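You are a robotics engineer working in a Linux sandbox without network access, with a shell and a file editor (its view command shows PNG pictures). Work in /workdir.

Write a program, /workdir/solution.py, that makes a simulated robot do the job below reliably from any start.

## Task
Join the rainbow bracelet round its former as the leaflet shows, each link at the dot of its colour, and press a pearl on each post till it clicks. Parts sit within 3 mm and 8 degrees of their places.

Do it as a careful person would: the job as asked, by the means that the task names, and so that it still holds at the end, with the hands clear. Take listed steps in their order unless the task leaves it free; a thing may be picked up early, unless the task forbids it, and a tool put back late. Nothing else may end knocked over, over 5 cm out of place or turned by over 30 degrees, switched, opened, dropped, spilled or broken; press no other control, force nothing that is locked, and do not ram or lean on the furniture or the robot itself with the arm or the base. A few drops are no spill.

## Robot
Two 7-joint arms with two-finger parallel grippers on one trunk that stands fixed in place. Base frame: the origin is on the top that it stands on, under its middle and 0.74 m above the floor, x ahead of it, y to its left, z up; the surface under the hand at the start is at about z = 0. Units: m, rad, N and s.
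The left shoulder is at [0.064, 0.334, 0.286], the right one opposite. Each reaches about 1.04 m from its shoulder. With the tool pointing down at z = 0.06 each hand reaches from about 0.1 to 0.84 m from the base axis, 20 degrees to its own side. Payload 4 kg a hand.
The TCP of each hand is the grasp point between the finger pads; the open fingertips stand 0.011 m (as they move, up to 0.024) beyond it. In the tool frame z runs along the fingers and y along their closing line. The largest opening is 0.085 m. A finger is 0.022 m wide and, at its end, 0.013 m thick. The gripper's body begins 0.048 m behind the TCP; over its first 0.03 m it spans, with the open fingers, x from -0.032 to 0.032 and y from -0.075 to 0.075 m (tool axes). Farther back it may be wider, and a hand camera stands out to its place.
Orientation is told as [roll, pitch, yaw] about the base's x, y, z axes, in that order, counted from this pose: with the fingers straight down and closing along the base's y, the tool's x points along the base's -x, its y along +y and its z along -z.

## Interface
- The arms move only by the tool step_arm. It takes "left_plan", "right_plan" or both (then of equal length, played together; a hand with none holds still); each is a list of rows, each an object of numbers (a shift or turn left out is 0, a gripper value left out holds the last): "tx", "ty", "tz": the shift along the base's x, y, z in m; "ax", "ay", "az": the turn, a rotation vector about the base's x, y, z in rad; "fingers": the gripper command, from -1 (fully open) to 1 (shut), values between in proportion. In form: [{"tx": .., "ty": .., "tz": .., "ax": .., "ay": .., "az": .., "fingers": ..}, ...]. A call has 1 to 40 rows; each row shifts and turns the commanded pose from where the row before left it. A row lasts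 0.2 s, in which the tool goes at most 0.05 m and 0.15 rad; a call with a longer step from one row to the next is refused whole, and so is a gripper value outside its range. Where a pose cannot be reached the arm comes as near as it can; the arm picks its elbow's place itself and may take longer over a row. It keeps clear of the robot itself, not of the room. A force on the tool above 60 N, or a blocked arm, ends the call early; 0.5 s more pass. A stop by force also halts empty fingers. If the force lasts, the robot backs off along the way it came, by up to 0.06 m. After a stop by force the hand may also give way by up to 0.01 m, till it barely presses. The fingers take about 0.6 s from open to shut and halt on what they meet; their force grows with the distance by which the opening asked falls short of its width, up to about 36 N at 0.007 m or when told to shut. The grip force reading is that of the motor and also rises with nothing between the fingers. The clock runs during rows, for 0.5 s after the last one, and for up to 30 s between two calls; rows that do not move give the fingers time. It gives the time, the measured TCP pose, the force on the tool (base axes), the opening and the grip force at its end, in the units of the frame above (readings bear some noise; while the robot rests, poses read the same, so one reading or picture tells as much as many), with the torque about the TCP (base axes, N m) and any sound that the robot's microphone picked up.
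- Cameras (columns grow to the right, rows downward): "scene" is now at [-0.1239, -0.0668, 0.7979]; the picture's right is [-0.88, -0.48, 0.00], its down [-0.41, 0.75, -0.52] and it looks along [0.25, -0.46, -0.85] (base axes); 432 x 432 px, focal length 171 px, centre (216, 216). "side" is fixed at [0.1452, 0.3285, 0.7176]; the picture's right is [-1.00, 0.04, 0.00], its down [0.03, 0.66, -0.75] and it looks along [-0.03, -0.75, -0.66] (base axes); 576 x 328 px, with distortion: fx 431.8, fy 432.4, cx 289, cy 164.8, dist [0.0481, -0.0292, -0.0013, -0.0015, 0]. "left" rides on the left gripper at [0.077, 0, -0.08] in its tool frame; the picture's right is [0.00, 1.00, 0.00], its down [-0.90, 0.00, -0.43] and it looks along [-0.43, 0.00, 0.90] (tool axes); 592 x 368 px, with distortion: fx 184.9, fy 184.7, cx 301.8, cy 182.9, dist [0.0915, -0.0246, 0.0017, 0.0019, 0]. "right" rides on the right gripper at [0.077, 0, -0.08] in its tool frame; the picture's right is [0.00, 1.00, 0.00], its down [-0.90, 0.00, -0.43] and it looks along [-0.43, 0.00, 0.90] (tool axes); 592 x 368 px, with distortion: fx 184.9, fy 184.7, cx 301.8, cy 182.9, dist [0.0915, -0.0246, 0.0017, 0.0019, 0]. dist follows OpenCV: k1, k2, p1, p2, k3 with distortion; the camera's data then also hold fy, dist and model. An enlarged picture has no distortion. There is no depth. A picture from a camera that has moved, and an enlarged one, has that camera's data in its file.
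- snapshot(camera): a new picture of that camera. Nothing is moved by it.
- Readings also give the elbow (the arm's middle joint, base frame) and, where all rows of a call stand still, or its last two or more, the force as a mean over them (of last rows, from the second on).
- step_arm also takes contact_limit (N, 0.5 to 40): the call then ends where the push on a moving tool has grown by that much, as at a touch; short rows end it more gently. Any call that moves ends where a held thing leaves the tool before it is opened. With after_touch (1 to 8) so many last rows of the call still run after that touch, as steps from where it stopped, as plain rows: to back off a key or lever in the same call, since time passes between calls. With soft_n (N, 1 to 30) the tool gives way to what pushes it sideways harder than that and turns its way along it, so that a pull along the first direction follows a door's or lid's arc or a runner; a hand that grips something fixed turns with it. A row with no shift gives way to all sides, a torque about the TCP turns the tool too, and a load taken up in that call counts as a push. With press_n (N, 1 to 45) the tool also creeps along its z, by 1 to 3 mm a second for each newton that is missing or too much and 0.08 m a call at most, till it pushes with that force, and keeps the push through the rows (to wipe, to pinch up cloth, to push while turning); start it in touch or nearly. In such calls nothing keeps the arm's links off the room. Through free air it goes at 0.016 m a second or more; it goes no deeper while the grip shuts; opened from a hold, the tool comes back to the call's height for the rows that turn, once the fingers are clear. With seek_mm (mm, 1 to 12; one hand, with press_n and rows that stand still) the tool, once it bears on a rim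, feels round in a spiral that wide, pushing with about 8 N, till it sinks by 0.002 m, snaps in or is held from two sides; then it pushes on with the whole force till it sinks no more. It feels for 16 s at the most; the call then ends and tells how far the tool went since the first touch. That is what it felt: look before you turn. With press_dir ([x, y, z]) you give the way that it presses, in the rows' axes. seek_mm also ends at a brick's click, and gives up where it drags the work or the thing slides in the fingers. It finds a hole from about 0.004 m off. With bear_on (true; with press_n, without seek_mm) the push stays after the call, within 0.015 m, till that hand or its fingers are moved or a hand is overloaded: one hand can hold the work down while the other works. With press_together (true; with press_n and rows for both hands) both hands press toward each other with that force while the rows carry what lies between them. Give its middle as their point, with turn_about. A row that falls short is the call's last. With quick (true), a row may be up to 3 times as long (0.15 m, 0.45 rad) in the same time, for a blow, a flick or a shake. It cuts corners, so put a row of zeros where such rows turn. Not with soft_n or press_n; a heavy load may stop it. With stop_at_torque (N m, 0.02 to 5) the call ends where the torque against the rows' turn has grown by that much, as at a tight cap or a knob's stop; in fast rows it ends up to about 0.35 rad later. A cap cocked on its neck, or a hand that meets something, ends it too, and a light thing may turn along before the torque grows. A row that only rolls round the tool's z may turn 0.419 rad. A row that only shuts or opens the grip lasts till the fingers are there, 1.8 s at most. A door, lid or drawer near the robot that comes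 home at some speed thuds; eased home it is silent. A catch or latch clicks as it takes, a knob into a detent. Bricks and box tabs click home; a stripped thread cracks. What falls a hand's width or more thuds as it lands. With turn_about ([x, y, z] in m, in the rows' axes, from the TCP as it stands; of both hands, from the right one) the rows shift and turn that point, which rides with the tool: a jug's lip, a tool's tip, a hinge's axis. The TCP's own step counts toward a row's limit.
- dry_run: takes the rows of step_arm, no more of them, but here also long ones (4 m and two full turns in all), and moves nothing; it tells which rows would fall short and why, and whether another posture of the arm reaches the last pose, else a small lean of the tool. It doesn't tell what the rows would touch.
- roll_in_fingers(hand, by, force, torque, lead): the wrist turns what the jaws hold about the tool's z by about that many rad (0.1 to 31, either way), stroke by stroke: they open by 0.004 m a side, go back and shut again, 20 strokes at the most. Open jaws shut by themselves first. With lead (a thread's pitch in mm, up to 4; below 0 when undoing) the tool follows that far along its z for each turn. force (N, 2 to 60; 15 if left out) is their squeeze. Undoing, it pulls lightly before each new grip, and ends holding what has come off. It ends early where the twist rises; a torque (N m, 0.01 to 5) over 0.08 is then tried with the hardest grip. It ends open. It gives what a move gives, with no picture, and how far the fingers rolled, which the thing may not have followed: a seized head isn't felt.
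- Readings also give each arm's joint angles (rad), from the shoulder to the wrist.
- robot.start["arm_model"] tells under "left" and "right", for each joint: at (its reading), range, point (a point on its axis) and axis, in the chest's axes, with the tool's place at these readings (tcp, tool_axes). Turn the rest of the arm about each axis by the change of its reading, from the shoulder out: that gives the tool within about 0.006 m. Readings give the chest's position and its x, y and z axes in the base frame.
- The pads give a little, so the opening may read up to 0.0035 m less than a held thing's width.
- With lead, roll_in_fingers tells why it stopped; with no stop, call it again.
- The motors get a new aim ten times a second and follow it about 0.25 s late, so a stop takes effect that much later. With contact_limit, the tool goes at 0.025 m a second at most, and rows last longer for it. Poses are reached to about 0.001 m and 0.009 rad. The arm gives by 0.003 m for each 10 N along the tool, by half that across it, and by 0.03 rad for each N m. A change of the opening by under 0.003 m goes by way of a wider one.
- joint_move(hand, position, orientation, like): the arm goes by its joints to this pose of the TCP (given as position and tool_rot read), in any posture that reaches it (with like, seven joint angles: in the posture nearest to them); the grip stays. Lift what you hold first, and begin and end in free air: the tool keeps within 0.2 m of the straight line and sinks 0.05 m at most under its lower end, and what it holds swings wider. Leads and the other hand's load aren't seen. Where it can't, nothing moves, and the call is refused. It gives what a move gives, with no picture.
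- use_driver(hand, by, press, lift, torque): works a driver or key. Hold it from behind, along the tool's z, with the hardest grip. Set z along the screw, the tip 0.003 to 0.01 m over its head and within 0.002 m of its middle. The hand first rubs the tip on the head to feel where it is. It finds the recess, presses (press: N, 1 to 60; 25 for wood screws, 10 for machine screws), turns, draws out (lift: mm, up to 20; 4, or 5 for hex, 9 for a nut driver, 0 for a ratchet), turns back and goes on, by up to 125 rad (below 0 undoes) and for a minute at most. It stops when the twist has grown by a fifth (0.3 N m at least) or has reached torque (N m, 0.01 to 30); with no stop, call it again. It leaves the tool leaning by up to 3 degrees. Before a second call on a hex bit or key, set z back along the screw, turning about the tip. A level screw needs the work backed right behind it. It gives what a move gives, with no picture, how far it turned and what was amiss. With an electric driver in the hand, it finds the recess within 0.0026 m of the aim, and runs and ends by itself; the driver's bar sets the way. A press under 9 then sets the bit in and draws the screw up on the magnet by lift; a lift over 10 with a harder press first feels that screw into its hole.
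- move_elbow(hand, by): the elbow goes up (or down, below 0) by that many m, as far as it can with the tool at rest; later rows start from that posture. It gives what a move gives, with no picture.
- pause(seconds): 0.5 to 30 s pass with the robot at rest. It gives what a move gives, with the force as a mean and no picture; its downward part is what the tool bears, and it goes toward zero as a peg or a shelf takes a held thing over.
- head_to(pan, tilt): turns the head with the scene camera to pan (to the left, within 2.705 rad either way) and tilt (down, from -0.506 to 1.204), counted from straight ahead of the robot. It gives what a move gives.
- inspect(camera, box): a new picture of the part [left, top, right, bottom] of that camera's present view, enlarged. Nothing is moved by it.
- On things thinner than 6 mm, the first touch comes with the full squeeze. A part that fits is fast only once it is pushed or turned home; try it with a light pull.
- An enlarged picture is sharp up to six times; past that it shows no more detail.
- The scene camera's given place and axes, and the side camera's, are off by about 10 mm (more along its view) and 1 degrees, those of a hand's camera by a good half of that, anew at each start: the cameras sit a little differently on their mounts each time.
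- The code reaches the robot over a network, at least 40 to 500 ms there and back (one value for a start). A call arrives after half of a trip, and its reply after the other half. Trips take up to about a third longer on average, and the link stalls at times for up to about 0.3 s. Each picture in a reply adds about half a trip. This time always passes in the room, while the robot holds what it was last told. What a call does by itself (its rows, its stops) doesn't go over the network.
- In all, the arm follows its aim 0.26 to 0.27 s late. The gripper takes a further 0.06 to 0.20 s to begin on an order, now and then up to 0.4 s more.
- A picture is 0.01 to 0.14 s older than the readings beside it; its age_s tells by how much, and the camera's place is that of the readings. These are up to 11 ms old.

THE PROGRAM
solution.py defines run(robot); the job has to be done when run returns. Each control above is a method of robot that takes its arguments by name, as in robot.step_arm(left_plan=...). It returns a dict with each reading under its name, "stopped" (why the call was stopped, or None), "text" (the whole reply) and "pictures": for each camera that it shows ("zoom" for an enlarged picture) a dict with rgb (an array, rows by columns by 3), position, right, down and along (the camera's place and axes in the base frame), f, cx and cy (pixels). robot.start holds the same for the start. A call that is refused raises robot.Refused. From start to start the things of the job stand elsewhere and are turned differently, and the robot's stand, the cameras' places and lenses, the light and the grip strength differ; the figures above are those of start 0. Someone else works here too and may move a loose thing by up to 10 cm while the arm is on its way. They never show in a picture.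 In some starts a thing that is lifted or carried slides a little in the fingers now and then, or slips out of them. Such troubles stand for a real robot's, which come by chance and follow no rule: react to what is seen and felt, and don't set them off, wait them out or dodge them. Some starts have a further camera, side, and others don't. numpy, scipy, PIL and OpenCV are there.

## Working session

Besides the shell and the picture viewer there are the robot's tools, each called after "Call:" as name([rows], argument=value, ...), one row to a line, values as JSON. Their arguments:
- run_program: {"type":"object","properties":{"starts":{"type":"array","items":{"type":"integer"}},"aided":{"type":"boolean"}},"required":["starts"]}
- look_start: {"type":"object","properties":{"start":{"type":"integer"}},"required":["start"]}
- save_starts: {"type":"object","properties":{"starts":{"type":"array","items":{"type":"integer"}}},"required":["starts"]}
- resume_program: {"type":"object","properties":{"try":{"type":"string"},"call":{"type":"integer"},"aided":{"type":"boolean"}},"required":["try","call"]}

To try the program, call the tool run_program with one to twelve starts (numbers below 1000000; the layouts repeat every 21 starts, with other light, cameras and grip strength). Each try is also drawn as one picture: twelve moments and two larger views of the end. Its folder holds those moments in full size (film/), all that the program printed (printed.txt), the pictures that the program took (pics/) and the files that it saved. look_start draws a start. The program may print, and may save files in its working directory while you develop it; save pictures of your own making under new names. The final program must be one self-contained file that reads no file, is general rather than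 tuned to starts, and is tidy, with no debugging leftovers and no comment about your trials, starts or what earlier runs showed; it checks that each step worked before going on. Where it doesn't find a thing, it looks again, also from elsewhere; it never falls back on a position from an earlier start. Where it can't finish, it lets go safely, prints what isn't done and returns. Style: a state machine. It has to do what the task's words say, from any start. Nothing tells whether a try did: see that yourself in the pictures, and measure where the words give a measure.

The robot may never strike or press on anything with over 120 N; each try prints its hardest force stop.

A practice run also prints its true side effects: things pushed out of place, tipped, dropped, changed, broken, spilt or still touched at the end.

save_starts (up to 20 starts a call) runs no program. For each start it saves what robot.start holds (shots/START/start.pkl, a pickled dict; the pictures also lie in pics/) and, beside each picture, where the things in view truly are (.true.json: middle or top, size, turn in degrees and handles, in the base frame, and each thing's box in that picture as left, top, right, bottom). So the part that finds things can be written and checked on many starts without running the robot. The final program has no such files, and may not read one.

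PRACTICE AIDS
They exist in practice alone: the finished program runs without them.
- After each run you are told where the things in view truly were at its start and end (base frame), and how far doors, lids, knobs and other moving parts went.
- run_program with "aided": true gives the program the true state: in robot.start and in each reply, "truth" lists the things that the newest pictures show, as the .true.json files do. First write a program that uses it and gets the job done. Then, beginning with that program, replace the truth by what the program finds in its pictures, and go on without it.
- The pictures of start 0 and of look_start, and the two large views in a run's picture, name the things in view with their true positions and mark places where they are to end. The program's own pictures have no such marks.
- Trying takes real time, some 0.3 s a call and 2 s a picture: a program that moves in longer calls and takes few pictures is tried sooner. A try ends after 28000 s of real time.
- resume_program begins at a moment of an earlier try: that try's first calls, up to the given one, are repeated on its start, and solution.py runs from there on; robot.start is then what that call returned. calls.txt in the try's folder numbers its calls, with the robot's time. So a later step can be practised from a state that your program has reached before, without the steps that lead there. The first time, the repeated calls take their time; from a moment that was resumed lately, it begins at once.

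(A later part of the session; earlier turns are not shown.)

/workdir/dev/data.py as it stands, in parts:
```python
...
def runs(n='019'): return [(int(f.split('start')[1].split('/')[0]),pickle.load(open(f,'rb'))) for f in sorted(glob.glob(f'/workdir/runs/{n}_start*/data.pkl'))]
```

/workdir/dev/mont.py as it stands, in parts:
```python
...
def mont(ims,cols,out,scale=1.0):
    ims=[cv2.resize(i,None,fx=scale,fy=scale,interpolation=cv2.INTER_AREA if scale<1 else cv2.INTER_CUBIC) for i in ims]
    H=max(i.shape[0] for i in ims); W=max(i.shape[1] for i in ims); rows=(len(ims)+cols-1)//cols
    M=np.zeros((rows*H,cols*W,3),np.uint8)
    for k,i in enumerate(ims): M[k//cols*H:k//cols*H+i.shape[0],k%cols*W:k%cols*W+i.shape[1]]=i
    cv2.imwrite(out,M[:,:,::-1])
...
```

```bash
cd /workdir && cat dev/src/25_arm.py dev/src/30_hand.py
```

```text
# ---------------------------------------------------------------- the arm's kinematics

PARKED = (-2.2, 0.5, 0, 1.5, 0, 1.1)  # Swung back and outward; the last joint may stand as it likes.


class Arm:
    """Forward and inverse kinematics of one arm, for many postures at once."""

    def __init__(self, model, chest):
        self.known = np.array(model["at"])
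        self.low, self.high = np.array(model["range"]).T
        self.points, self.axes = apply(chest, model["point"]), unit(np.array(model["axis"])) @ chest[:3, :3].T
        self.tool = chest @ pose(model["tcp"], rotation(Rotation.from_matrix(np.array(model["tool_axes"]).T).as_rotvec()))
        self.foot, self.shoulder = self.points[0] * [1, 1, 0], self.points[1]
        self.crossings = np.cross(np.eye(3), self.axes[:, None])
        self.fan = np.array([[azimuth, 0.5, 0, 1.5, 0, 1.1, 0] for azimuth in np.linspace(-3, 3, 25)])
        self.fan_tips = self.forward(self.fan)[0][:, :3, 3]
        self.parked_elbow = self.forward(np.array([[*PARKED, 0]]))[1][0, 3]

    def forward(self, joints):
        """The tool's poses, and a point and the axis of each joint."""
        count = len(joints)
        axes, offset = np.broadcast_to(np.eye(3), (count, 3, 3)), np.zeros((count, 3))
        points, hinges = np.zeros((count, 7, 3)), np.zeros((count, 7, 3))
        for k, cross in enumerate(self.crossings):
            angle = (joints[:, k] - self.known[k])[:, None, None]
            points[:, k], hinges[:, k] = axes @ self.points[k] + offset, axes @ self.axes[k]
            axes = axes @ (np.eye(3) + np.sin(angle) * cross + (1 - np.cos(angle)) * (cross @ cross))
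            offset = points[:, k] - axes @ self.points[k]
        tools = np.tile(np.eye(4), (count, 1, 1))
        tools[:, :3, :3], tools[:, :3, 3] = axes, offset
        return tools @ self.tool, points, hinges

    def slack(self, joints):
        """How far each joint is from its stops; the elbow's stop when stretched is counted as farther."""
        return np.minimum(joints - self.low + [0, 0, 0, 0.1, 0, 0, 0], self.high - joints)

    def follow(self, tools, joints, rounds=25, free=0):
        """Postures near the given ones that reach the poses, elbow high and off the stops; and which do."""
        joints = np.array(joints, float)
        for step in range(rounds):
            reached, points, hinges = self.forward(joints)
            spin = Rotation.from_matrix(tools[:, :3, :3] @ reached[:, :3, :3].transpose(0, 2, 1)).as_rotvec()
            error = np.hstack([tools[:, :3, 3] - reached[:, :3, 3], 0.3 * spin])
            slope = np.concatenate([np.cross(hinges, reached[:, None, :3, 3] - points), 0.3 * hinges], 2)
            crowded = np.maximum(0.45 - self.slack(joints), 0) * np.sign(self.low + self.high - 2 * joints)
            wish = (0.8 * crowded * (step >= free) - 0.12 * joints * [0, 0, 1, 0, 0, 0, 0]) * (step < rounds - 4)
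            wanted = error - np.einsum("nij,ni->nj", slope, wish)
            gram = slope.transpose(0, 2, 1) @ slope + 1e-4 * np.eye(6)
            change = wish + (slope @ np.linalg.solve(gram, wanted[..., None]))[..., 0]
            joints += change * np.minimum(1, 0.6 / (np.abs(change).max(1, keepdims=True) + 1e-9))
            if step < free:
                joints[:, 6] = wrap(joints[:, 6])
                joints[:, :6] = np.clip(joints[:, :6], self.low[:6] + 0.05, self.high[:6] - 0.05)
            else:
                joints = np.clip(joints, self.low + 0.05, self.high - 0.05)
        return joints, norm(error) < 0.5 * MM

    def solve(self, tools):
        """The most natural posture for each pose, and its cost: high behind the robot, infinite out of reach."""
        wrists = tools[:, :3, 3] - 0.31 * tools[:, :3, 2]
        seeds = self.fan[norm(wrists[:, None, :2] - self.fan_tips[:, :2]).argmin(1)]
        seeds = np.concatenate([seeds + [0, 0, 0, 0, roll, 0, 0] for roll in (0, 1.4, -1.4)])
        joints, reached = self.follow(np.tile(tools, (3, 1, 1)), seeds, rounds=45, free=15)
        cost = (3 * np.maximum(0.45 - self.slack(joints), 0).sum(1) + 0.4 * np.abs(joints[:, 2]) + 0.1 * np.abs(joints[:, 4])
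                + np.maximum(0.4 - np.abs(joints[:, 5]), 0))
        cost = np.where(reached & (np.abs(joints[:, 2]) < 1.5), cost, np.inf).reshape(3, -1)
        cost += 25 * np.maximum(self.foot[0] - 0.05 - wrists[:, 0], 0)
        return joints.reshape(3, -1, 7)[cost.argmin(0), np.arange(len(tools))], cost.min(0)


# ---------------------------------------------------------------- the hand

FULL_OPENING = 85.3 * MM
PAD_HALF_WIDTH, FINGER_THICKNESS = 11 * MM, 13 * MM
TOOL_DOWN = np.diag([-1.0, 1.0, -1.0])
CAMERA_ON_TOOL = pose((77 * MM, 0, -80.3 * MM), np.array([[0, 1, 0], [-0.9025, 0, -0.4307], [-0.4307, 0, 0.9025]]).T)


class Hindered(Exception):
    """A step could not be made as it was planned."""


class GripLost(Exception):
    """The fingers no longer hold the part as they gripped it."""


def tip_reach(opening):
    """How far the fingertips stand beyond the TCP; their linkage swings them forward as they shut."""
    return 11 * MM + np.sqrt((57.5 * MM) ** 2 - (37 * MM - (FULL_OPENING - opening) / 2) ** 2) - 44 * MM


def tool_axes(yaw, lean=0.0):
    """The tool pointing down, then leant about its closing line; above 0 it leans to its camera's side."""
    return rotation([0, 0, yaw]) @ TOOL_DOWN @ rotation([0, -lean, 0])


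@functools.lru_cache(maxsize=64)
def hand_balls(opening, fine=False):
    """The hand and wrist in the tool frame, as centres and radii; the fingers are points on their surface."""
    reach, step = tip_reach(opening), 1 if fine else 3
    half = [(x * PAD_HALF_WIDTH / 3, opening / 2 + y * FINGER_THICKNESS / 3, reach - back * MM, 0)
            for x in range(-3, 4, step) for y in range(0, 4, step) for back in (0, 4, 8, 13, 19, 27, 36)[::step]
            if back == 0 or abs(x) == 3 or y in (0, 3)]
    half += [(0, opening / 2 + 0.017, reach - 0.046, 0.015), (0, opening / 4 + 0.032, -0.06, 0.024), (0.055, 0.028, -0.145, 0.025)]
    middle = [(0, 0, -0.088, 0.043 if fine else 0.054), (0, 0, -0.115, 0.043), (0.08, 0, -0.09, 0.022), (0.055, 0, -0.145, 0.027), (0, 0, -0.31, 0.062)]
    middle += [(0, 0, z, 0.048) for z in np.linspace(-0.145, -0.28, 6)]
    balls = np.vstack([half, np.array(half) * [1, -1, 1, 1], middle])
    return balls[:, :3], balls[:, 3]


def hand_cover(tool, opening):
    """A test of which points the fingers and their linkage hide from an eye."""
    reach = tip_reach(opening)
    boxes = np.array([[[-PAD_HALF_WIDTH, opening / 2 + 0.3 * MM, reach - 0.06], [PAD_HALF_WIDTH, opening / 2 + FINGER_THICKNESS, reach]],
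                      [[-0.02, opening / 2, -0.09], [0.02, opening / 2 + 0.035, reach - 0.038]],
                      [[-0.035, 0, -0.14], [0.035, 0.06, -0.048]]])

    def hidden(points, eye):
        points, eye = apply(inverse(tool), points), apply(inverse(tool), eye)
        covered = np.zeros(len(points), bool)
        for (low, high), mirror in itertools.product(boxes, ([1, 1, 1], [1, -1, 1])):
            ray = (eye - points) * mirror + 1e-12
            a, b = (low - points * mirror) / ray, (high - points * mirror) / ray
            covered |= np.maximum(np.minimum(a, b).max(1), 0) < np.minimum(np.maximum(a, b).min(1), 1)
        return covered

    return hidden


class Hand:
    """One arm with its gripper and camera. Both hands share the dict of the latest readings."""

    def __init__(self, robot, side, readings):
        self.robot, self.side, self.readings = robot, side, readings
        self.arm = Arm(robot.start["arm_model"][side], pose(readings["chest position"], np.array(readings["chest axes"]).T))
        self.lens = robot.start["pictures"][side]
        self.mount, self.calibrated = np.zeros(6), False
        self.bias = np.zeros(3)
        self.aim = self.pose
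        self.grip_width = None
        self.heard, self.settled = "", False

    def _read(self, name):
        return np.array(self.readings[f"{self.side}_{name}"], float)

    @property
    def pose(self):
        axes = Rotation.from_euler("xyz", self._read("tool_rot")).as_matrix() @ TOOL_DOWN
        return pose(self._read("position") + self.bias, axes)

    @property
    def joints(self):
        return self._read("joint angles")

    @property
    def opening(self):
        return float(self._read("opening"))

    def _note(self, reply):
        self.readings.update(reply)
        self.settled = False
        self.heard += " ".join(line for line in reply["text"].splitlines() if line.startswith("heard"))
        return reply["stopped"]

    def _arrive(self, goal, stopped):
        """Keep track of the commanded pose, from which rows start, and make sure of the grip."""
        miss, spin = difference(goal, self.pose)
        arrived = not stopped and norm(miss) < 4 * MM and norm(spin) < 0.04
        self.aim = pose(goal[:3, 3] + 0.4 * miss, rotation(0.4 * spin) @ goal[:3, :3]) if arrived else self.pose
        if self.grip_width is not None and abs(self.opening - self.grip_width) > 3 * MM:
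            raise GripLost
        return arrived

    def _play(self, goal, length, **options):
        steps = [self.aim] + interpolate(self.aim, goal, length, 0.1)
        rows = [dict(zip(("tx", "ty", "tz", "ax", "ay", "az"), np.concatenate(difference(a, b)).tolist()))
                for a, b in zip(steps, steps[1:])] + [{}]
        stopped = None
        while rows and not stopped:
            stopped = self._note(self.robot.step_arm(**{f"{self.side}_plan": rows[:40]}, **options))
            rows = rows[40:]
        return self._arrive(goal, stopped), stopped

    def move(self, goal, length=15 * MM):
        """Go straight to a pose."""
        arrived, stopped = self._play(goal, length)
        if not arrived:
            raise Hindered(stopped or "the arm fell short")

    def rise(self, height):
        self.move(shift(z=height) @ self.aim)

    def feel(self, goal, force, length=4 * MM):
        """Go straight toward a pose till something pushes back that hard; tell whether the pose was reached."""
        return self._play(goal, length, contact_limit=force)[0]

    def swing(self, postures):
        """Go through postures, by the joints."""
        for goal, joints in zip(self.arm.forward(np.array(postures))[0], postures):
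            angles = Rotation.from_matrix(goal[:3, :3] @ TOOL_DOWN).as_euler("xyz")
            try:
                stopped = self._note(self.robot.joint_move(hand=self.side, position=(goal[:3, 3] - self.bias).tolist(),
                                                           orientation=angles.tolist(), like=joints.tolist()))
            except self.robot.Refused:
                self.move(goal, 30 * MM)
                continue
            if not self._arrive(goal, stopped):
                raise Hindered(stopped or "the arm fell short")

    def rest(self, seconds=0.5):
        self._note(self.robot.pause(seconds=seconds))
        self.settled = True

    def open(self, opening):
        self.grip_width = None
        command = float(np.clip(1 - 2 * opening / FULL_OPENING, -1, 1))
        self._note(self.robot.step_arm(**{f"{self.side}_plan": [{"fingers": command}, {}, {}]}))

    def grip(self):
        self.open(0.0)
        self.grip_width = self.opening

    def look(self, point=None, span=0.0):
        """A picture; with a point, enlarged so that about span metres round it fit in its height."""
        if not self.settled:
            self.rest()
        if point is None:
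            reply = self.robot.snapshot(camera=self.side)
        else:
            camera = self.pose @ CAMERA_ON_TOOL
            plain = View(dict(self.lens, **dict(zip(("right", "down", "along", "position"), camera[:3].T))), self.mount)
            reply = self.robot.inspect(camera=self.side, box=plain.box_round(point, span))
        self.readings.update(reply)
        view = View(reply["pictures"][self.side if point is None else "zoom"], self.mount)
        view.tool = view.told @ inverse(CAMERA_ON_TOOL)
        view.covered = hand_cover(view.tool, self.opening)
        # The pictures tell where things are, so the hand's pose is counted from its camera's.
        offset = view.tool[:3, 3] - self.pose[:3, 3]
        self.bias, self.aim = self.bias + offset, shift(*offset) @ self.aim
        return view
```

```bash
cd /workdir && cat dev/src/40_scene.py dev/src/50_planner.py
```

```text
# ---------------------------------------------------------------- what stands on the table

class Part:
    """A link or a pearl. Its pose is None while its place isn't known."""

    def __init__(self, kind, place=None):
        self.kind, self.shape, self.pose, self.seated = kind, shape_of(kind), place, False

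    @property
    def middle(self):
        return apply(self.pose, self.shape.middle)


class Scene:
    """All that is known to be in the way, as signed distances."""

    def __init__(self, hands):
        self.hands, self.former, self.leaflet, self.parts = hands, None, None, []

    @property
    def known_parts(self):
        return [part for part in self.parts if part.pose is not None]

    def robot_distance(self, points, mover=None):
        """To the mast, to both arms' feet and shoulders, and to the arm that is parked while the mover works."""
        gaps = [cylinder_distance(points, np.zeros(2), 0.057, 0, 0.045),
                box_distance(points, np.array([0, 0, 0.068]), np.array([0.083, 0.035, 0.038])),
                capsule_distance(points, np.array([0.035, 0, 0.09]), np.array([-0.16, 0, 0.72]), 0.025),
                norm(points - [-0.16, 0, 0.78]) - 0.12]
        for hand in self.hands:
            gaps += [cylinder_distance(points, hand.arm.foot, 0.047, 0, 0.3), norm(points - hand.arm.shoulder) - 0.066,
                     box_distance(points, hand.arm.foot + [-0.04, 0, 0.06], np.array([0.03, 0.04, 0.06]))]
            if hand is not mover:
                gaps.append(capsule_distance(points, hand.arm.shoulder, hand.arm.parked_elbow, 0.062))
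        return np.min(gaps, axis=0)

    def leaflet_distance(self, points):
        """To the leaflet on its stand; as long as it hasn't been found, it may be anywhere."""
        if self.leaflet is None:
            return points[..., 2] - LEAFLET_HEIGHT
        local, sizes = apply(inverse(self.leaflet), points), np.array([LEAFLET_DEPTH, LEAFLET_WIDTH, LEAFLET_HEIGHT])
        before_face = local[..., 2] * np.sin(LEAFLET_LEAN) - local[..., 0] * np.cos(LEAFLET_LEAN)
        return np.maximum(before_face, box_distance(local, sizes * [0.5, 0, 0.5], sizes / 2))

    def tall_distance(self, points, mover=None):
        return np.minimum(self.robot_distance(points, mover) - 2 * MM, self.leaflet_distance(points) - 14 * MM)

    def low_distance(self, points, without=None):
        """To the table, the former and the parts."""
        gaps = np.minimum(points[..., 2], cylinder_distance(points, self.former[:3, 3], DISC_RADIUS, 0, self.former[2, 3]))
        gaps = np.minimum(gaps, cylinder_distance(points, self.former[:3, 3], BOSS_RADIUS, 0, self.former[2, 3] + BOSS_HEIGHT))
        for part in self.known_parts:
            near = norm(points - part.middle) < part.shape.radius + 0.03
            if part is not without and near.any():
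                gaps[near] = np.minimum(gaps[near], part.shape.distance(apply(inverse(part.pose), points[near])))
        return gaps

    def headroom(self, points):
        """To the layer in which loose parts may stand, and to the bracelet."""
        gaps = points[..., 2] - POST_HEIGHT - FELT_HEIGHT
        if self.former is None:
            return gaps
        return np.minimum(gaps, cylinder_distance(points, self.former[:3, 3], DISC_RADIUS, 0, BRACELET_TOP))

    def arm_gaps(self, hand, joints):
        """How far the upper arm and the forearm are from everything, in each posture."""
        _, points, _ = hand.arm.forward(joints)
        shoulder, elbow, wrist = points[:, [1]], points[:, [3]], points[:, [5]]
        balls = np.hstack([shoulder + (elbow - shoulder) * np.linspace(0.45, 1, 6)[:, None],
                           elbow + (wrist - elbow) * np.linspace(0.15, 1, 6)[:, None]])
        return np.minimum(self.tall_distance(balls, hand), self.headroom(balls)).min(1) - 0.06

    def working_gaps(self, hand, tools, opening, without):
        """For poses down among the parts: how far the hand is from the low things, and from the tall ones."""
        centres, radii = hand_balls(round(opening, 4), fine=True)
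        low = (self.low_distance(carried(tools, centres), without) - radii).min(1)
        centres, radii = hand_balls(round(opening, 4))
        return low, (self.tall_distance(carried(tools, centres), hand) - radii).min(1)

    def travel_gaps(self, hand, joints, load=np.zeros((0, 3))):
        """How far the arm, its hand and the load's points (tool frame) are from everything, in each posture."""
        centres, radii = hand_balls(round(hand.opening, 3))
        points = carried(hand.arm.forward(joints)[0], np.vstack([centres, load]))
        gaps = np.minimum(self.tall_distance(points, hand), self.headroom(points)) - np.r_[radii, np.zeros(len(load))]
        return np.minimum(gaps.min(1), self.arm_gaps(hand, joints))

    def in_sight(self, eyes, points, mover=None):
        """Whether neither the robot nor the leaflet stands between eyes and points."""
        eyes, points = np.broadcast_arrays(eyes, points)
        lines = points[..., None, :] + (eyes - points)[..., None, :] * np.linspace(0.02, 0.8, 30)[:, None]
        gaps = self.robot_distance(lines, mover)
        if self.leaflet is not None:
            gaps = np.minimum(gaps, self.leaflet_distance(lines))
        return gaps.min(-1) > 0


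# ---------------------------------------------------------------- planning

GRIP_PLAY, RELEASE_PLAY = 12 * MM, 8 * MM
LEAST_GAP, TRAVEL_GAP = 1.0 * MM, 12 * MM
LEANS = np.arange(-60, 61, 10) * DEG

Hold = namedtuple("Hold", "grip tool cost")
# Where a part goes, how far over that it is let go, what it costs, and whether that is its seat in the bracelet.
Goal = namedtuple("Goal", "pose drop cost is_seat")
# A way to move a part: the grip, the part's pose in the tool frame, and the postures over the pick and the goal.
Transfer = namedtuple("Transfer", "hand part grip held goal pick_joints goal_joints cost")


def holds(shape, place):
    """All the ways to close the fingers on a part that lies in that pose."""
    upright, floor = tilt(place) < 25 * DEG, apply(place, shape.corners)[:, 2].min()
    for grip, spin in itertools.product(shape.grips, np.arange(0, 360, 30 if shape is PEARL else 180) * DEG):
        closing, point = place[:3, :3] @ rotation([0, 0, spin]) @ grip.axis, apply(place, grip.point)
        if abs(closing[2]) > 0.35 or (upright and grip.low is None):
            continue
        down = unit(closing * closing[2] - UP)
        side = np.cross(closing, down)
        depth = grip.point[2] - grip.low if upright else min(point[2] - floor - 1.6 * MM, 6 * MM)
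        for lean, (aside, higher) in itertools.product(LEANS, grip.variants):
            # The pad's lowest corner goes where the pad's width, at the level of the point, is centred on it.
            sign, slope, level = np.copysign(1, lean), np.tan(abs(lean)) + 1e-6, depth - higher * MM
            behind, ahead = level * slope, min(level / slope, 2 * PAD_HALF_WIDTH / np.cos(lean) - level * slope)
            corner = point + level * down + side * (sign * (ahead - behind) / 2 + aside * MM)
            axes = np.column_stack([side, closing, down]) @ rotation([0, -lean, 0])
            tool = pose(corner - axes @ [sign * PAD_HALF_WIDTH, 0, tip_reach(grip.width)], axes)
            yield Hold(grip, tool, grip.cost + 0.4 * abs(lean + 25 * DEG) + 0.12 * (abs(aside) + 2 * higher))


def raised(tools, height):
    return tools + np.multiply.outer(height, shift(z=1) - np.eye(4))


class Planner:
    """Chooses grips, viewpoints and ways that keep clear of all that the scene holds."""

    def __init__(self, scene):
        self.scene = scene

    def hover(self, tool, lowest):
        """The pose over a working pose from which the hand may travel; lowest is the height of its lowest point."""
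        over_former = norm((tool[:3, 3] - self.scene.former[:3, 3])[:2]) < DISC_RADIUS + 0.06
        level = (BRACELET_TOP if over_former else POST_HEIGHT + FELT_HEIGHT) + TRAVEL_GAP + 2 * MM
        return shift(z=max(level - lowest, 15 * MM)) @ tool

    def assess(self, hand, tools, openings, part):
        """The cost of each working pose, infinite where it can't be taken, and the posture a little over it."""
        _, first, same = np.unique(np.round(np.c_[tools.reshape(-1, 16), openings], 4) + 0.0, axis=0,
                                   return_index=True, return_inverse=True)
        tools, openings = tools[first], openings[first]
        cost, joints = np.full(len(tools), np.inf), np.zeros((len(tools), 7))
        low, tall = np.full((2, len(tools)), np.inf)
        for opening, height in itertools.product(np.unique(openings), (0, 8 * MM, 20 * MM, 50 * MM)):
            chosen = (openings == opening) & (np.minimum(low, tall) > LEAST_GAP) & (tools[:, 2, 2] < -0.4)
            if chosen.any():
                gaps = self.scene.working_gaps(hand, raised(tools[chosen], height), opening, part)
                low[chosen], tall[chosen] = np.minimum([low[chosen], tall[chosen]], gaps)
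        free = np.flatnonzero((np.minimum(low, tall) > LEAST_GAP) & np.isfinite(low))
        if len(free):
            below, posture = hand.arm.solve(tools[free])
            joints[free], reached = hand.arm.follow(raised(tools[free], 50 * MM), below)
            tall[free] = np.min([tall[free], self.scene.arm_gaps(hand, below), self.scene.arm_gaps(hand, joints[free])], axis=0)
            tight = np.exp(-low[free] / (2 * MM)) + np.exp(-tall[free] / (10 * MM))
            cost[free] = np.where(reached & (tall[free] > LEAST_GAP), posture + 1.2 * tight, np.inf)
        return cost[same.ravel()], joints[same.ravel()]

    def grasps(self, hand, part, shunned=()):
        """The holds that the hand can take, the best first, each with its cost and posture."""
        options = list(holds(part.shape, part.pose))
        if not options:
            return []
        tools = np.array([hold.tool for hold in options])
        costs, joints = self.assess(hand, tools, np.array([hold.grip.width + GRIP_PLAY for hold in options]), part)
        costs += [hold.cost for hold in options] + 0.08 * np.abs(joints - hand.joints).max(1)
        for tool in shunned:
            costs += 1.5 * (norm(tools[:, :3, 3] - tool[:3, 3]) < 20 * MM) * (np.abs(tools - tool)[:, :3, :3].max((1, 2)) < 0.25)
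        return [(options[k], costs[k], joints[k]) for k in np.argsort(costs) if np.isfinite(costs[k])]

    def transfer(self, hand, part, grasps, goals):
        """The best way to bring a part to one of the goals with one of the grasps; None if there is none."""
        pairs = list(itertools.product(grasps[:max(1500 // max(len(goals), 1), 16)], goals))
        if not pairs:
            return None
        puts = np.array([shift(z=goal.drop) @ goal.pose @ inverse(part.pose) @ hold.tool for (hold, _, _), goal in pairs])
        total, joints = self.assess(hand, puts, np.array([hold.grip.width + RELEASE_PLAY for (hold, _, _), _ in pairs]), part)
        total += [cost + goal.cost + 0.2 * np.abs(start - end).max() for ((_, cost, start), goal), end in zip(pairs, joints)]
        best = total.argmin()
        (hold, _, pick_joints), goal = pairs[best]
        if np.isinf(total[best]):
            return None
        return Transfer(hand, part, hold.grip, inverse(hold.tool) @ part.pose, goal, pick_joints, joints[best], total[best])

    def stopovers(self, hand, part, seats, spots):
        """Goals on free spots of the table, from which the hand can bring the part to its seat with a new grip."""
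        options = [(hold, seat) for seat in seats[:2] for hold in holds(part.shape, seat.pose)]
        tools = np.array([shift(z=seat.drop) @ hold.tool for hold, seat in options])
        costs = self.assess(hand, tools, np.array([hold.grip.width + RELEASE_PLAY for hold, _ in options]), part)[0]
        costs += [hold.cost + seat.cost for hold, seat in options]
        chosen = []
        for k in np.argsort(costs):
            if np.isfinite(costs[k]) and all(np.abs(tools[k] - tools[other])[:3, :3].max() > 0.3 for other in chosen):
                chosen.append(k)
        places = [pose(spot, rotation([0, 0, yaw])) for spot in spots for yaw in np.arange(12) * 30 * DEG]
        totals = np.full(len(places), np.inf)
        for k in chosen[:3] if places else ():
            hold, seat = options[k]
            picks = np.array(places) @ inverse(seat.pose) @ hold.tool
            totals = np.minimum(totals, costs[k] + self.assess(hand, picks, np.full(len(picks), hold.grip.width + GRIP_PLAY), part)[0])
        return [Goal(places[k], 0.0, totals[k], False) for k in np.argsort(totals)[:60] if np.isfinite(totals[k])]

    def way_to_look(self, hand, target, distance, radius=0.0, unlike=()):
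        """A way to where the camera sees a target of that radius, turned unlike some earlier poses of the tool."""
        ray = np.array([-np.sin(18 * DEG), 0, np.cos(18 * DEG)])
        turns = list(itertools.product(np.arange(12) * 30 * DEG, np.array([-20, 0, -40, 15, -60]) * DEG, (1.0, 1.3)))
        tools = np.array([pose(target, tool_axes(yaw, lean)) @ shift(*-(CAMERA_ON_TOOL[:3, 3] + ray * distance * farther))
                          for yaw, lean, farther in turns])
        joints, cost = hand.arm.solve(tools)
        eyes = carried(tools, CAMERA_ON_TOOL[None, :3, 3])
        rim = target + polar(radius, np.arange(8) * 45 * DEG)
        hidden = 1 - self.scene.in_sight(eyes, np.vstack([rim, [target] * 4]), hand).mean(1)
        cost += 6 * hidden + [0.8 * abs(lean + 18 * DEG) + 3 * (farther - 1) for _, lean, farther in turns]
        cost += 0.3 * np.abs(joints - hand.joints).max(1)
        for tool in unlike:
            cost += 4 * np.maximum(1 - Rotation.from_matrix(tools[:, :3, :3] @ tool[:3, :3].T).magnitude() / (70 * DEG), 0)
        cost[(self.scene.travel_gaps(hand, joints) < TRAVEL_GAP) | (hidden > 0.6)] = np.inf
        for best in np.argsort(cost)[:min(4, np.isfinite(cost).sum())]:
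            with contextlib.suppress(Hindered):
                return self.route(hand, joints[best])
        raise Hindered("there is no place to look from")

    def route(self, hand, goal_joints, load=np.zeros((0, 3))):
        """Postures on a free way to the given one; from each to the next all joints move evenly."""
        ends = np.array([hand.joints, goal_joints])
        end_tools, end_gaps = hand.arm.forward(ends)[0], self.scene.travel_gaps(hand, ends, load)

        def clear(joints):
            away = norm(hand.arm.forward(joints)[0][:, None, :3, 3] - end_tools[:, :3, 3])
            needed = np.minimum((end_gaps - 2 * MM + 0.1 * away).min(1), TRAVEL_GAP)
            return self.scene.travel_gaps(hand, joints, load) >= needed

        def detours():
            tools = [shift(z=height) @ tool for tool in end_tools for height in (0.02, 0.05, 0.1, 0.2, 0.3)]
            tools += [tool @ shift(z=-back) for tool in end_tools for back in (0.06, 0.15)]
            seeds = list(np.repeat(ends, 5, axis=0)) + list(np.repeat(ends, 2, axis=0))
            for share in (0.0, 0.25, 0.5, 0.75, 1.0):
                seed, place = np.array([1 - share, share]) @ ends, np.array([1 - share, share]) @ end_tools[:, :3, 3]
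                for twist, height, aside in itertools.product({0.0, share, 1.0}, (0.01, 0.08, 0.2, 0.33),
                                                              [np.zeros(3), *polar([0.06, 0.14] * 4, np.arange(8) * 45 * DEG)]):
                    seeds.append(np.r_[seed[:6], np.array([1 - twist, twist]) @ ends[:, 6]])
                    tools.append(pose(place + aside + height * UP, hand.arm.forward(seeds[-1][None])[0][0, :3, :3]))
            joints, reached = hand.arm.follow(np.array(tools), seeds)
            return joints[reached & clear(joints)]

        @functools.lru_cache(maxsize=None)
        def passable(a, b):
            return clear(np.linspace(nodes[a], nodes[b], int(np.abs(nodes[b] - nodes[a]).max() / 0.02) + 2)).all()

        nodes = ends
        if not passable(0, 1):
            nodes = np.vstack([ends, detours()])
        tips = hand.arm.forward(nodes)[0][:, :3, 3]
        turns, moves = np.abs(nodes[:, None] - nodes).max(2), norm(tips[:, None] - tips)
        legs = turns + 2 * moves + 0.2 * (turns > 0)
        # A load is carried low, so that it has not far to fall.
        climb = 15 * bool(len(load)) * np.maximum(tips[:, 2] - end_tools[:, 2, 3].max(), 0)
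        lengths = legs[0][:, None] + legs + legs[1] + np.maximum.outer(climb, climb)
        first, last = (clear(np.linspace(end, nodes, 8).reshape(-1, 7)).reshape(8, -1).all(0) for end in ends)
        lengths[~np.outer(first, last)] = np.inf
        ways = np.argsort(lengths, axis=None)[:np.isfinite(lengths).sum()]
        for way in ways[np.unique(np.geomspace(1, len(ways), 400).astype(int)) - 1] if len(ways) else ():
            a, b = divmod(way, len(nodes))
            if passable(0, a) and passable(b, 1) and passable(a, b):
                return [joints for m, n in ((0, a), (a, b), (b, 1)) if m != n
                        for joints in np.linspace(nodes[m], nodes[n], int(max(turns[m, n] / 1.6, moves[m, n] / 0.22)) + 2)[1:]]
        raise Hindered("there is no free way")
```

```bash
cd /workdir && cat solution.py dev/data.py dev/viz.py dev/mont.py dev/lay.py dev/build.py; cat dev/plantest.py
```

```text
import sys,re,pickle,time; sys.path.insert(0,'/workdir/dev')
from viz import *
def run(robot):
    rd=dict(robot.start); hands=[Hand(robot,s,rd) for s in ('left','right')]; sc=Scene(hands); pl=Planner(sc); D=dict(truth=robot.start['truth'],head=robot.start['pictures']['scene'],views=[])
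    def keep(tag,h,v):
        D['views'].append(dict(tag=tag,side=h.side,rgb=v.rgb,told=v.told,focal=v.focal,centre=v.centre,dist=v.distortion,opening=h.opening,bias=h.bias)); return v
    for h in hands:
        if h.pose[2,3]<0.34: h.rise(0.34-h.pose[2,3])
    v=View(robot.start['pictures']['scene'])
    C=[v.on_plane(c,DISC_HEIGHT) for c,a,m in blobs(cv2.morphologyEx(v.mask('wood'),cv2.MORPH_OPEN,np.ones((3,3),np.uint8)),20) if 0.25<a*plane_area(v,c,DISC_HEIGHT)/(np.pi*DISC_RADIUS**2)<1.5 and norm(v.on_plane(c,0))<1]
    c=C[0]; hands.sort(key=lambda h:-norm(h.arm.foot-c)); w,hp=hands
    hp.swing(pl.route(hp,np.r_[PARKED,hp.joints[6]]))
    D['head2']=robot.snapshot(camera='scene')['pictures']['scene']
    lf=[x for x in robot.start['truth'] if 'leaflet' in x['name']][0]; L=pose([*lf['centre'][:2],0],rotation([0,0,(lf['yaw']+90)*DEG]))@shift(x=-0.0965)
    both=int(rd['left_position'][0]*1e4)%2==0
    for h in (w,hp) if both else (w,):
        seen=[];S=[]
        if h is hp: w.swing(pl.route(w,np.r_[PARKED,w.joints[6]]))
        for d in (0.40,0.19,0.19,0.19,0.40):
            h.swing(pl.way_to_look(h,c,d,0.06,seen)); seen.append(h.pose)
            if d>0.3: keep('plain',h,h.look())
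            v=keep('former',h,h.look(c,0.16 if S else 0.2)); f=find_former(v); print(h.side,d,np.round(h.joints,2),f and len(f[1]),rd['time'])
            if f: S.append((v,f[1])); F=f[0]; c=F[:3,3]
            sc.leaflet=L; sc.former=F
        h.mount,F,e=calibrate(S,F); print('cal',h.side,np.round(h.mount*1e3,1),show(F),round(e,2),np.round(h.bias*1e3,2)); D['mount_'+h.side]=h.mount; D['former_'+h.side]=F
        if h is w:
            v=h.look(); T=rd['truth']; D['truth2']=T
            for x in [x for x in T if x['name']=='bracelet link']+[x for x in T if x['name']=='pearl cap'][1::3]:
                if v.contains(v.project(np.array(x['centre'])),5): keep(x['name'],h,h.look(np.array(x['centre']),0.1)); D['views'][-1]['true']=x
        pickle.dump(D,open('data.pkl','wb'))
from viz import *
import pickle,glob
def mkview(d,mount=np.zeros(6)):
    T=d['told']; v=View(dict(rgb=d['rgb'],right=T[:3,0],down=T[:3,1],along=T[:3,2],position=T[:3,3],f=d['focal'][0],fy=d['focal'][1],cx=d['centre'][0]+.5,cy=d['centre'][1]+.5,dist=d['dist']),mount)
    v.tool=v.told@inverse(CAMERA_ON_TOOL); v.covered=hand_cover(v.tool,d['opening']); return v
def runs(n='019'): return [(int(f.split('start')[1].split('/')[0]),pickle.load(open(f,'rb'))) for f in sorted(glob.glob(f'/workdir/runs/{n}_start*/data.pkl'))]
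from core import *
from mont import mont
def draw(view,kind,T,hidden=None,im=None,col=(0,255,0)):
    im=view.rgb.copy() if im is None else im
    P=apply(T,shape_of(kind).contour(apply(inverse(T),view.eye))[0])
    if hidden is not None: P=P[~hidden(P,view.eye)]
    for u in view.project(P): cv2.circle(im,(int(u[0]*16),int(u[1]*16)),12,col,-1,cv2.LINE_AA,4)
    return im
def show(T): return np.round(T[:3,3]*1e3,2).tolist(),np.round(Rotation.from_matrix(T[:3,:3]).as_euler('xyz',degrees=True),1).tolist()
import cv2,numpy as np,pickle,sys
def mont(ims,cols,out,scale=1.0):
    ims=[cv2.resize(i,None,fx=scale,fy=scale,interpolation=cv2.INTER_AREA if scale<1 else cv2.INTER_CUBIC) for i in ims]
    H=max(i.shape[0] for i in ims); W=max(i.shape[1] for i in ims); rows=(len(ims)+cols-1)//cols
    M=np.zeros((rows*H,cols*W,3),np.uint8)
    for k,i in enumerate(ims): M[k//cols*H:k//cols*H+i.shape[0],k%cols*W:k%cols*W+i.shape[1]]=i
    cv2.imwrite(out,M[:,:,::-1])
if __name__=='__main__':
    p=pickle.load(open(sys.argv[1],'rb'))
    if len(sys.argv)>4: p=[p[i] for i in eval(sys.argv[4])]
    mont([x['rgb'] for x in p],int(sys.argv[2]),'/workdir/my/a.png',float(sys.argv[3]))
import json,glob,pickle,numpy as np
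def truth(i):
    T={}
    for f in glob.glob(f'/workdir/shots/{i}/pics/*.true.json'):
        for x in json.load(open(f))['things']: T[(x['name'],tuple(x['centre']))]=x
    return list(T.values())
if __name__=='__main__':
  for i in range(21):
    t=truth(i); st=[x for x in t if x['name']=='starter link']
    if st: a=np.radians(st[0]['yaw']); c=np.array(st[0]['centre'][:2])-0.0336*np.array([np.cos(a),np.sin(a)])
    else: a=np.radians(45); c=np.array([0.1552,-0.340 if i in(12,20) else -0.2688])
    R=np.array([[np.cos(a),np.sin(a)],[-np.sin(a),np.cos(a)]])
    def loc(x): return np.round(R@(np.array(x['centre'][:2])-c)*1000).astype(int).tolist(),round((x['yaw']-np.degrees(a)+180)%360-180)
    print(i,'leaf',[loc(x) for x in t if 'leaflet' in x['name']],'pad',[loc(x) for x in t if 'pad' in x['name']],'links',[loc(x) for x in t if x['name']=='bracelet link'],[ (x['name'],loc(x)[0]) for x in t if 'pot' in x['name'] or 'tape' in x['name']])
import glob,sys
src=''.join(open(f).read() for f in sorted(glob.glob('/workdir/dev/src/*.py')))
open('/workdir/dev/core.py','w').write(src)
if 'final' in sys.argv: open('/workdir/solution.py','w').write(src)
import sys,time,pickle
from viz import *
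from lay import truth
class FakeRobot:
    def __init__(s,st): s.start=st
def setup(i):
    st=pickle.load(open(f'/workdir/shots/{i}/start.pkl','rb')); rd=dict(st); rb=FakeRobot(st)
    hands=[Hand(rb,s,rd) for s in ('left','right')]; sc=Scene(hands); t=truth(i)
    L=i%21; c,a=((0.4296,0.05),180) if L==8 else ((0.1552,-0.340 if L in(12,20) else -0.2688),45)
    sc.former=pose([*c,DISC_HEIGHT],rotation([0,0,a*DEG]))
    lf=[x for x in t if 'leaflet' in x['name']][0]; sc.leaflet=pose([*lf['centre'][:2],0],rotation([0,0,(lf['yaw']+90)*DEG]))@shift(x=-0.0965)
    red=Part('red',seat_of(sc.former,'red')); red.seated=True; sc.parts=[red]
    links=[x for x in t if x['name']=='bracelet link']
    post=[x for x in links if x['size'][2]>0.025]; hole=[x for x in links if x['size'][2]<0.025]
    def P(x): return pose([*x['centre'][:2],0.0003],rotation([0,0,x['yaw']*DEG]))@shift(x=-0.0024)
    loc=lambda x: apply(inverse(sc.former),np.array(x['centre']))
    post.sort(key=lambda x:-loc(x)[1]); g=max(hole,key=lambda x:loc(x)[1]); hole.remove(g); hole.sort(key=lambda x:norm(loc(x)-[-0.07,-0.1,0]))
    names=dict(yellow=post[0],blue=post[1],green=g,purple=hole[-1])
    if len(hole)>1: names['orange']=hole[0]
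    for k,x in names.items(): sc.parts.append(Part(k,P(x)))
    for x in t:
        if 'pearl cap' in x['name']: sc.parts.append(Part('pearl',shift(*x['centre'][:2],0.0053)))
    return sc,hands,rd
def setj(h,q): h.readings[h.side+'_joint angles']=list(q)
def go(pl,h,q,load=np.zeros((0,3))):
    t=time.time(); r=pl.route(h,q,load); d=np.abs(np.diff(np.vstack([h.joints]+r),axis=0)).max(1).sum(); top=h.arm.forward(np.array(r))[0][:,2,3].max(); setj(h,q)
    return f'{len(r)}w {d:.1f}rad top{top*1e3:.0f} {time.time()-t:.1f}s'
if __name__=='__main__':
  for i in eval(sys.argv[1]):
    sc,hands,rd=setup(i); pl=Planner(sc); hands.sort(key=lambda h:-norm(h.arm.foot-sc.former[:3,3])); w,hp=hands
    print('== layout',i,w.side,'park',go(pl,hp,np.r_[PARKED,hp.joints[6]]))
    seen=[]
    for d in (0.40,0.19,0.19,0.19,0.40):
        try:
            T,q=pl.viewpoint(w,sc.former[:3,3],d,0.06,seen); seen.append(T); print('  view',show(T@TOOL_DOWN_4 if 0 else pose(T[:3,3],T[:3,:3]@TOOL_DOWN)),go(pl,w,q))
        except Hindered as e: print('  view FAIL',e)
    posts=sorted(pearl_seats(sc.former),key=lambda S:norm(S[:3,3]-hp.arm.foot)); pearls=sorted([p for p in sc.parts if p.kind=='pearl'],key=lambda p:norm(p.middle-sc.former[:3,3]))
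    pe=np.array([p.middle for p in pearls])
    def spots(part):
        P=(sc.former[:3,3]*[1,1,0]+polar(np.array([0.12,0.17,0.22,0.28])[:,None],np.arange(24)*15*DEG,0.0003)).reshape(-1,3)
        if part.pose[2,3]<0.002: P=np.vstack([part.pose[:3,3],P])
        ok=(sc.tall_distance(P+[0,0,0.03],w)>0.05)&(P[:,0]>0.0)&(capsule_distance(P,pe[pe[:,1].argmin()],pe[pe[:,1].argmax()],0.025)>0.035)
        for o in sc.known_parts:
            if o is not part: ok&=norm(P-o.middle)>0.07
        P=P[ok]; out=[]
        for x in P[np.argsort(-np.minimum(sc.tall_distance(P+[0,0,0.15],w),0.12)+0.3*norm(P-sc.former[:3,3]))]:
            if all(norm(x-y)>0.06 for y in out): out.append(x)
        return out[:7]
    def do(tr,t):
        h=tr.hand; part=tr.part; pick=part.pose@inverse(tr.held); lean=np.degrees(np.arctan2(-pick[2,0],-pick[2,2])); rd[h.side+'_opening']=tr.grip.width+GRIP_PLAY
        if h is hp: go(pl,w,np.r_[PARKED,w.joints[6]])
        a=b=''
        try:
            H=pl.hover(pick,part.pose[2,3]+(tr.grip.low or 0)); q=h.arm.follow(H[None],tr.pick_joints[None])[0][0]; a=go(pl,h,q)
            H=pl.hover(pick,part.pose[2,3]); setj(h,h.arm.follow(H[None],tr.pick_joints[None])[0][0]); part.pose=None; rd[h.side+'_opening']=tr.grip.width
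            H=pl.hover(tr.goal.pose@inverse(tr.held),tr.goal.pose[2,3]); q=h.arm.follow(H[None],tr.goal_joints[None])[0][0]; b=go(pl,h,q,apply(tr.held,part.shape.corners[::5]))
        except Hindered as e: b='ROUTE FAIL'
        print(f'   {part.kind:7s} {h.side[0]} {"seat" if tr.goal.is_seat else "STAGE"} w{tr.grip.width*1e3:.0f} lean {lean:4.0f} drop {tr.goal.drop*1e3:.0f} cost {tr.cost:.2f} {t:.1f}s | {a} | {b}',flush=True)
        part.pose=tr.goal.pose; part.seated=tr.goal.is_seat
        if h is hp: go(pl,hp,np.r_[PARKED,hp.joints[6]])
    for kind in LEAFLET_ORDER+('pearl',)*len(pearls):
        if kind=='pearl': S=posts.pop(0); seats=[Goal(S@turn(z=a*30*DEG),0,0,True) for a in range(12)]; cands=[p for p in pearls if not p.seated]
        else: S=seat_of(sc.former,kind); seats=[Goal(S,d,30*d,True) for d in ((0,) if kind in POST_COLOURS else (0,0.0115))]; cands=[p for p in sc.parts if p.kind==kind]
        if not cands: continue
        for attempt in range(3):
            t=time.time(); tr=None
            for part in cands:
                G=pl.grasps(w,part); x=pl.transfer(w,part,G,seats)
                if x and (tr is None or x.cost<tr.cost): tr=x
                if tr and tr.cost<2.0: break
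            if tr is None or (tr.cost>3.0 and attempt==0):
                part=cands[0]; st=pl.stopovers(w,part,seats,spots(part)); x=pl.transfer(w,part,pl.grasps(w,part),st)
                if x is None and tr is None:
                    qw=w.joints; setj(w,np.r_[PARKED,0]); x=pl.transfer(hp,part,pl.grasps(hp,part),st); setj(w,qw)
                if tr: print('      direct cost',round(tr.cost,2))
                if x and (tr is None or x.cost<tr.cost): tr=x
            if tr is None: print('  ',kind,'NO PLAN',show(part.pose),len(st)); part.pose=S; part.seated=True; break
            do(tr,time.time()-t)
            if tr.goal.is_seat: break
```

```bash
cd /workdir/dev && python3 build.py && cat > t6.py <<'E'
from data import *
R=runs()
for s,D in R:
    print(s,[(v['tag'],v['side'],v['rgb'].shape[:2],round(v['told'][2,3],2)) for v in D['views']][:14])
s,D=R[0]
for x in D['truth2']: print(x)
ims=[[v for v in D['views'] if v['tag']=='plain'][k]['rgb'] for s,D in R[:2] for k in (0,1)]
mont(ims,2,'/workdir/my/a.png',1.5)
E
python3 t6.py
```

```text
23 [('plain', 'left', (368, 592), np.float64(0.41)), ('former', 'left', (373, 592), np.float64(0.41)), ('former', 'left', (373, 592), np.float64(0.2)), ('former', 'left', (373, 592), np.float64(0.17)), ('former', 'left', (373, 592), np.float64(0.17)), ('plain', 'left', (368, 592), np.float64(0.35)), ('former', 'left', (373, 592), np.float64(0.35)), ('bracelet link', 'left', (373, 592), np.float64(0.35)), ('bracelet link', 'left', (373, 592), np.float64(0.35)), ('bracelet link', 'left', (373, 592), np.float64(0.35)), ('bracelet link', 'left', (373, 592), np.float64(0.35)), ('bracelet link', 'left', (373, 592), np.float64(0.35)), ('pearl cap', 'left', (373, 592), np.float64(0.35)), ('pearl cap', 'left', (373, 592), np.float64(0.35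))]
24 [('plain', 'left', (368, 592), np.float64(0.41)), ('former', 'left', (373, 592), np.float64(0.41)), ('former', 'left', (373, 592), np.float64(0.2)), ('former', 'left', (373, 592), np.float64(0.17)), ('former', 'left', (373, 592), np.float64(0.17)), ('plain', 'left', (368, 592), np.float64(0.39)), ('former', 'left', (373, 592), np.float64(0.39)), ('bracelet link', 'left', (373, 592), np.float64(0.39)), ('bracelet link', 'left', (373, 592), np.float64(0.39)), ('bracelet link', 'left', (373, 592), np.float64(0.39)), ('bracelet link', 'left', (373, 592), np.float64(0.39)), ('bracelet link', 'left', (373, 592), np.float64(0.39)), ('pearl cap', 'left', (373, 592), np.float64(0.39)), ('pearl cap', 'left', (373, 592), np.float64(0.39))]
27 [('plain', 'left', (368, 592), np.float64(0.41)), ('former', 'left', (373, 592), np.float64(0.41)), ('former', 'left', (373, 592), np.float64(0.2)), ('former', 'left', (373, 592), np.float64(0.17)), ('former', 'left', (373, 592), np.float64(0.17)), ('plain', 'left', (368, 592), np.float64(0.35)), ('former', 'left', (373, 592), np.float64(0.35)), ('bracelet link', 'left', (373, 592), np.float64(0.35)), ('bracelet link', 'left', (373, 592), np.float64(0.35)), ('bracelet link', 'left', (373, 592), np.float64(0.35)), ('bracelet link', 'left', (373, 592), np.float64(0.35)), ('bracelet link', 'left', (373, 592), np.float64(0.35)), ('pearl cap', 'left', (373, 592), np.float64(0.35)), ('pearl cap', 'left', (373, 592), np.float64(0.35))]
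29 [('plain', 'right', (368, 592), np.float64(0.41)), ('former', 'right', (373, 592), np.float64(0.41)), ('former', 'right', (373, 592), np.float64(0.17)), ('former', 'right', (373, 592), np.float64(0.19)), ('former', 'right', (373, 592), np.float64(0.2)), ('plain', 'right', (368, 592), np.float64(0.35)), ('former', 'right', (373, 592), np.float64(0.35)), ('bracelet link', 'right', (373, 592), np.float64(0.35)), ('bracelet link', 'right', (373, 592), np.float64(0.35)), ('bracelet link', 'right', (373, 592), np.float64(0.35)), ('bracelet link', 'right', (373, 592), np.float64(0.35)), ('bracelet link', 'right', (373, 592), np.float64(0.35)), ('pearl cap', 'right', (373, 592), np.float64(0.35)), ('pearl cap', 'right', (373, 592), np.float64(0.35))]
30 [('plain', 'left', (368, 592), np.float64(0.41)), ('former', 'left', (373, 592), np.float64(0.41)), ('former', 'left', (373, 592), np.float64(0.2)), ('former', 'left', (373, 592), np.float64(0.17)), ('former', 'left', (373, 592), np.float64(0.17)), ('plain', 'left', (368, 592), np.float64(0.35)), ('former', 'left', (373, 592), np.float64(0.35)), ('bracelet link', 'left', (373, 592), np.float64(0.35)), ('bracelet link', 'left', (373, 592), np.float64(0.35)), ('bracelet link', 'left', (373, 592), np.float64(0.35)), ('bracelet link', 'left', (373, 592), np.float64(0.35)), ('bracelet link', 'left', (373, 592), np.float64(0.35)), ('pearl cap', 'left', (373, 592), np.float64(0.35)), ('pearl cap', 'left', (373, 592), np.float64(0.35))]
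32 [('plain', 'left', (368, 592), np.float64(0.41)), ('former', 'left', (373, 592), np.float64(0.41)), ('former', 'left', (373, 592), np.float64(0.2)), ('former', 'left', (373, 592), np.float64(0.17)), ('former', 'left', (373, 592), np.float64(0.17)), ('plain', 'left', (368, 592), np.float64(0.39)), ('former', 'left', (373, 592), np.float64(0.39)), ('bracelet link', 'left', (373, 592), np.float64(0.39)), ('bracelet link', 'left', (373, 592), np.float64(0.39)), ('bracelet link', 'left', (373, 592), np.float64(0.39)), ('bracelet link', 'left', (373, 592), np.float64(0.39)), ('bracelet link', 'left', (373, 592), np.float64(0.39)), ('pearl cap', 'left', (373, 592), np.float64(0.39)), ('pearl cap', 'left', (373, 592), np.float64(0.39))]
33 [('plain', 'left', (368, 592), np.float64(0.41)), ('former', 'left', (373, 592), np.float64(0.41)), ('former', 'left', (373, 592), np.float64(0.17)), ('former', 'left', (373, 592), np.float64(0.19)), ('former', 'left', (373, 592), np.float64(0.22)), ('plain', 'left', (368, 592), np.float64(0.53)), ('former', 'left', (373, 592), np.float64(0.53)), ('bracelet link', 'left', (373, 592), np.float64(0.53)), ('bracelet link', 'left', (373, 592), np.float64(0.53)), ('bracelet link', 'left', (373, 592), np.float64(0.53)), ('bracelet link', 'left', (373, 592), np.float64(0.53)), ('bracelet link', 'left', (373, 592), np.float64(0.53)), ('pearl cap', 'left', (373, 592), np.float64(0.53)), ('pearl cap', 'left', (373, 592), np.float64(0.53))]
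36 [('plain', 'left', (368, 592), np.float64(0.41)), ('former', 'left', (373, 592), np.float64(0.41)), ('former', 'left', (373, 592), np.float64(0.2)), ('former', 'left', (373, 592), np.float64(0.17)), ('former', 'left', (373, 592), np.float64(0.17)), ('plain', 'left', (368, 592), np.float64(0.39)), ('former', 'left', (373, 592), np.float64(0.39)), ('bracelet link', 'left', (373, 592), np.float64(0.39)), ('bracelet link', 'left', (373, 592), np.float64(0.39)), ('bracelet link', 'left', (373, 592), np.float64(0.39)), ('bracelet link', 'left', (373, 592), np.float64(0.39)), ('bracelet link', 'left', (373, 592), np.float64(0.39)), ('pearl cap', 'left', (373, 592), np.float64(0.39)), ('pearl cap', 'left', (373, 592), np.float64(0.39))]
38 [('plain', 'left', (368, 592), np.float64(0.41)), ('former', 'left', (373, 592), np.float64(0.41)), ('former', 'left', (373, 592), np.float64(0.2)), ('former', 'left', (373, 592), np.float64(0.17)), ('former', 'left', (373, 592), np.float64(0.17)), ('plain', 'left', (368, 592), np.float64(0.35)), ('former', 'left', (373, 592), np.float64(0.35)), ('bracelet link', 'left', (373, 592), np.float64(0.35)), ('bracelet link', 'left', (373, 592), np.float64(0.35)), ('bracelet link', 'left', (373, 592), np.float64(0.35)), ('bracelet link', 'left', (373, 592), np.float64(0.35)), ('bracelet link', 'left', (373, 592), np.float64(0.35)), ('pearl cap', 'left', (373, 592), np.float64(0.35)), ('pearl cap', 'left', (373, 592), np.float64(0.35))]
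40 [('plain', 'left', (368, 592), np.float64(0.41)), ('former', 'left', (373, 592), np.float64(0.41)), ('former', 'left', (373, 592), np.float64(0.2)), ('former', 'left', (373, 592), np.float64(0.17)), ('former', 'left', (373, 592), np.float64(0.17)), ('plain', 'left', (368, 592), np.float64(0.39)), ('former', 'left', (373, 592), np.float64(0.39)), ('bracelet link', 'left', (373, 592), np.float64(0.39)), ('bracelet link', 'left', (373, 592), np.float64(0.39)), ('bracelet link', 'left', (373, 592), np.float64(0.39)), ('bracelet link', 'left', (373, 592), np.float64(0.39)), ('bracelet link', 'left', (373, 592), np.float64(0.39)), ('pearl cap', 'left', (373, 592), np.float64(0.39)), ('pearl cap', 'left', (373, 592), np.float64(0.39))]
{'name': 'bracelet link', 'centre': [0.223, -0.39, 0.011], 'size': [0.017, 0.048, 0.021], 'yaw': 15.0, 'tilt': 0, 'foot_top_z': [0.0, 0.021]}
{'name': 'bracelet link', 'centre': [0.014, -0.135, 0.015], 'size': [0.017, 0.048, 0.029], 'yaw': 44.0, 'tilt': 0, 'foot_top_z': [0.0, 0.029]}
{'name': 'bracelet link', 'centre': [0.042, -0.094, 0.011], 'size': [0.017, 0.048, 0.021], 'yaw': -135.0, 'tilt': 0, 'foot_top_z': [0.0, 0.021]}
{'name': 'bracelet link', 'centre': [0.301, -0.371, 0.015], 'size': [0.017, 0.048, 0.029], 'yaw': 55.0, 'tilt': 0, 'foot_top_z': [0.0, 0.029]}
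{'name': 'bracelet link', 'centre': [0.417, -0.41, 0.011], 'size': [0.017, 0.048, 0.021], 'yaw': 50.0, 'tilt': 0, 'foot_top_z': [0.0, 0.021]}
{'name': 'pearl cap', 'centre': [0.112, -0.084, 0.011], 'size': [0.013, 0.013, 0.011], 'yaw': -37.0, 'tilt': 0, 'foot_top_z': [0.005, 0.016]}
{'name': 'pearl cap', 'centre': [0.152, -0.114, 0.011], 'size': [0.013, 0.013, 0.011], 'yaw': -37.0, 'tilt': 0, 'foot_top_z': [0.005, 0.016]}
{'name': 'pearl cap', 'centre': [0.192, -0.144, 0.011], 'size': [0.013, 0.013, 0.011], 'yaw': -37.0, 'tilt': 0, 'foot_top_z': [0.005, 0.016]}
{'name': 'pearl cap', 'centre': [0.232, -0.174, 0.011], 'size': [0.013, 0.013, 0.011], 'yaw': -37.0, 'tilt': 0, 'foot_top_z': [0.005, 0.016]}
{'name': 'pearl cap', 'centre': [0.272, -0.204, 0.011], 'size': [0.013, 0.013, 0.011], 'yaw': -37.0, 'tilt': 0, 'foot_top_z': [0.005, 0.016]}
{'name': 'pearl cap', 'centre': [0.312, -0.234, 0.011], 'size': [0.013, 0.013, 0.011], 'yaw': -37.0, 'tilt': 0, 'foot_top_z': [0.005, 0.016]}
{'name': 'starter link', 'centre': [0.179, -0.245, 0.027], 'size': [0.017, 0.048, 0.029], 'yaw': 45.0, 'tilt': 0, 'foot_top_z': [0.012, 0.041]}
{'name': 'felt pearl pad', 'centre': [0.212, -0.159, 0.003], 'size': [0.31, 0.05, 0.005], 'yaw': -37.0, 'tilt': 0, 'foot_top_z': [0.0, 0.005]}
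{'name': 'rainbow bracelet leaflet', 'centre': [0.408, -0.038, 0.133], 'size': [0.42, 0.193, 0.265], 'yaw': -56.0, 'tilt': 0, 'foot_top_z': [0.0, 0.265]}
```

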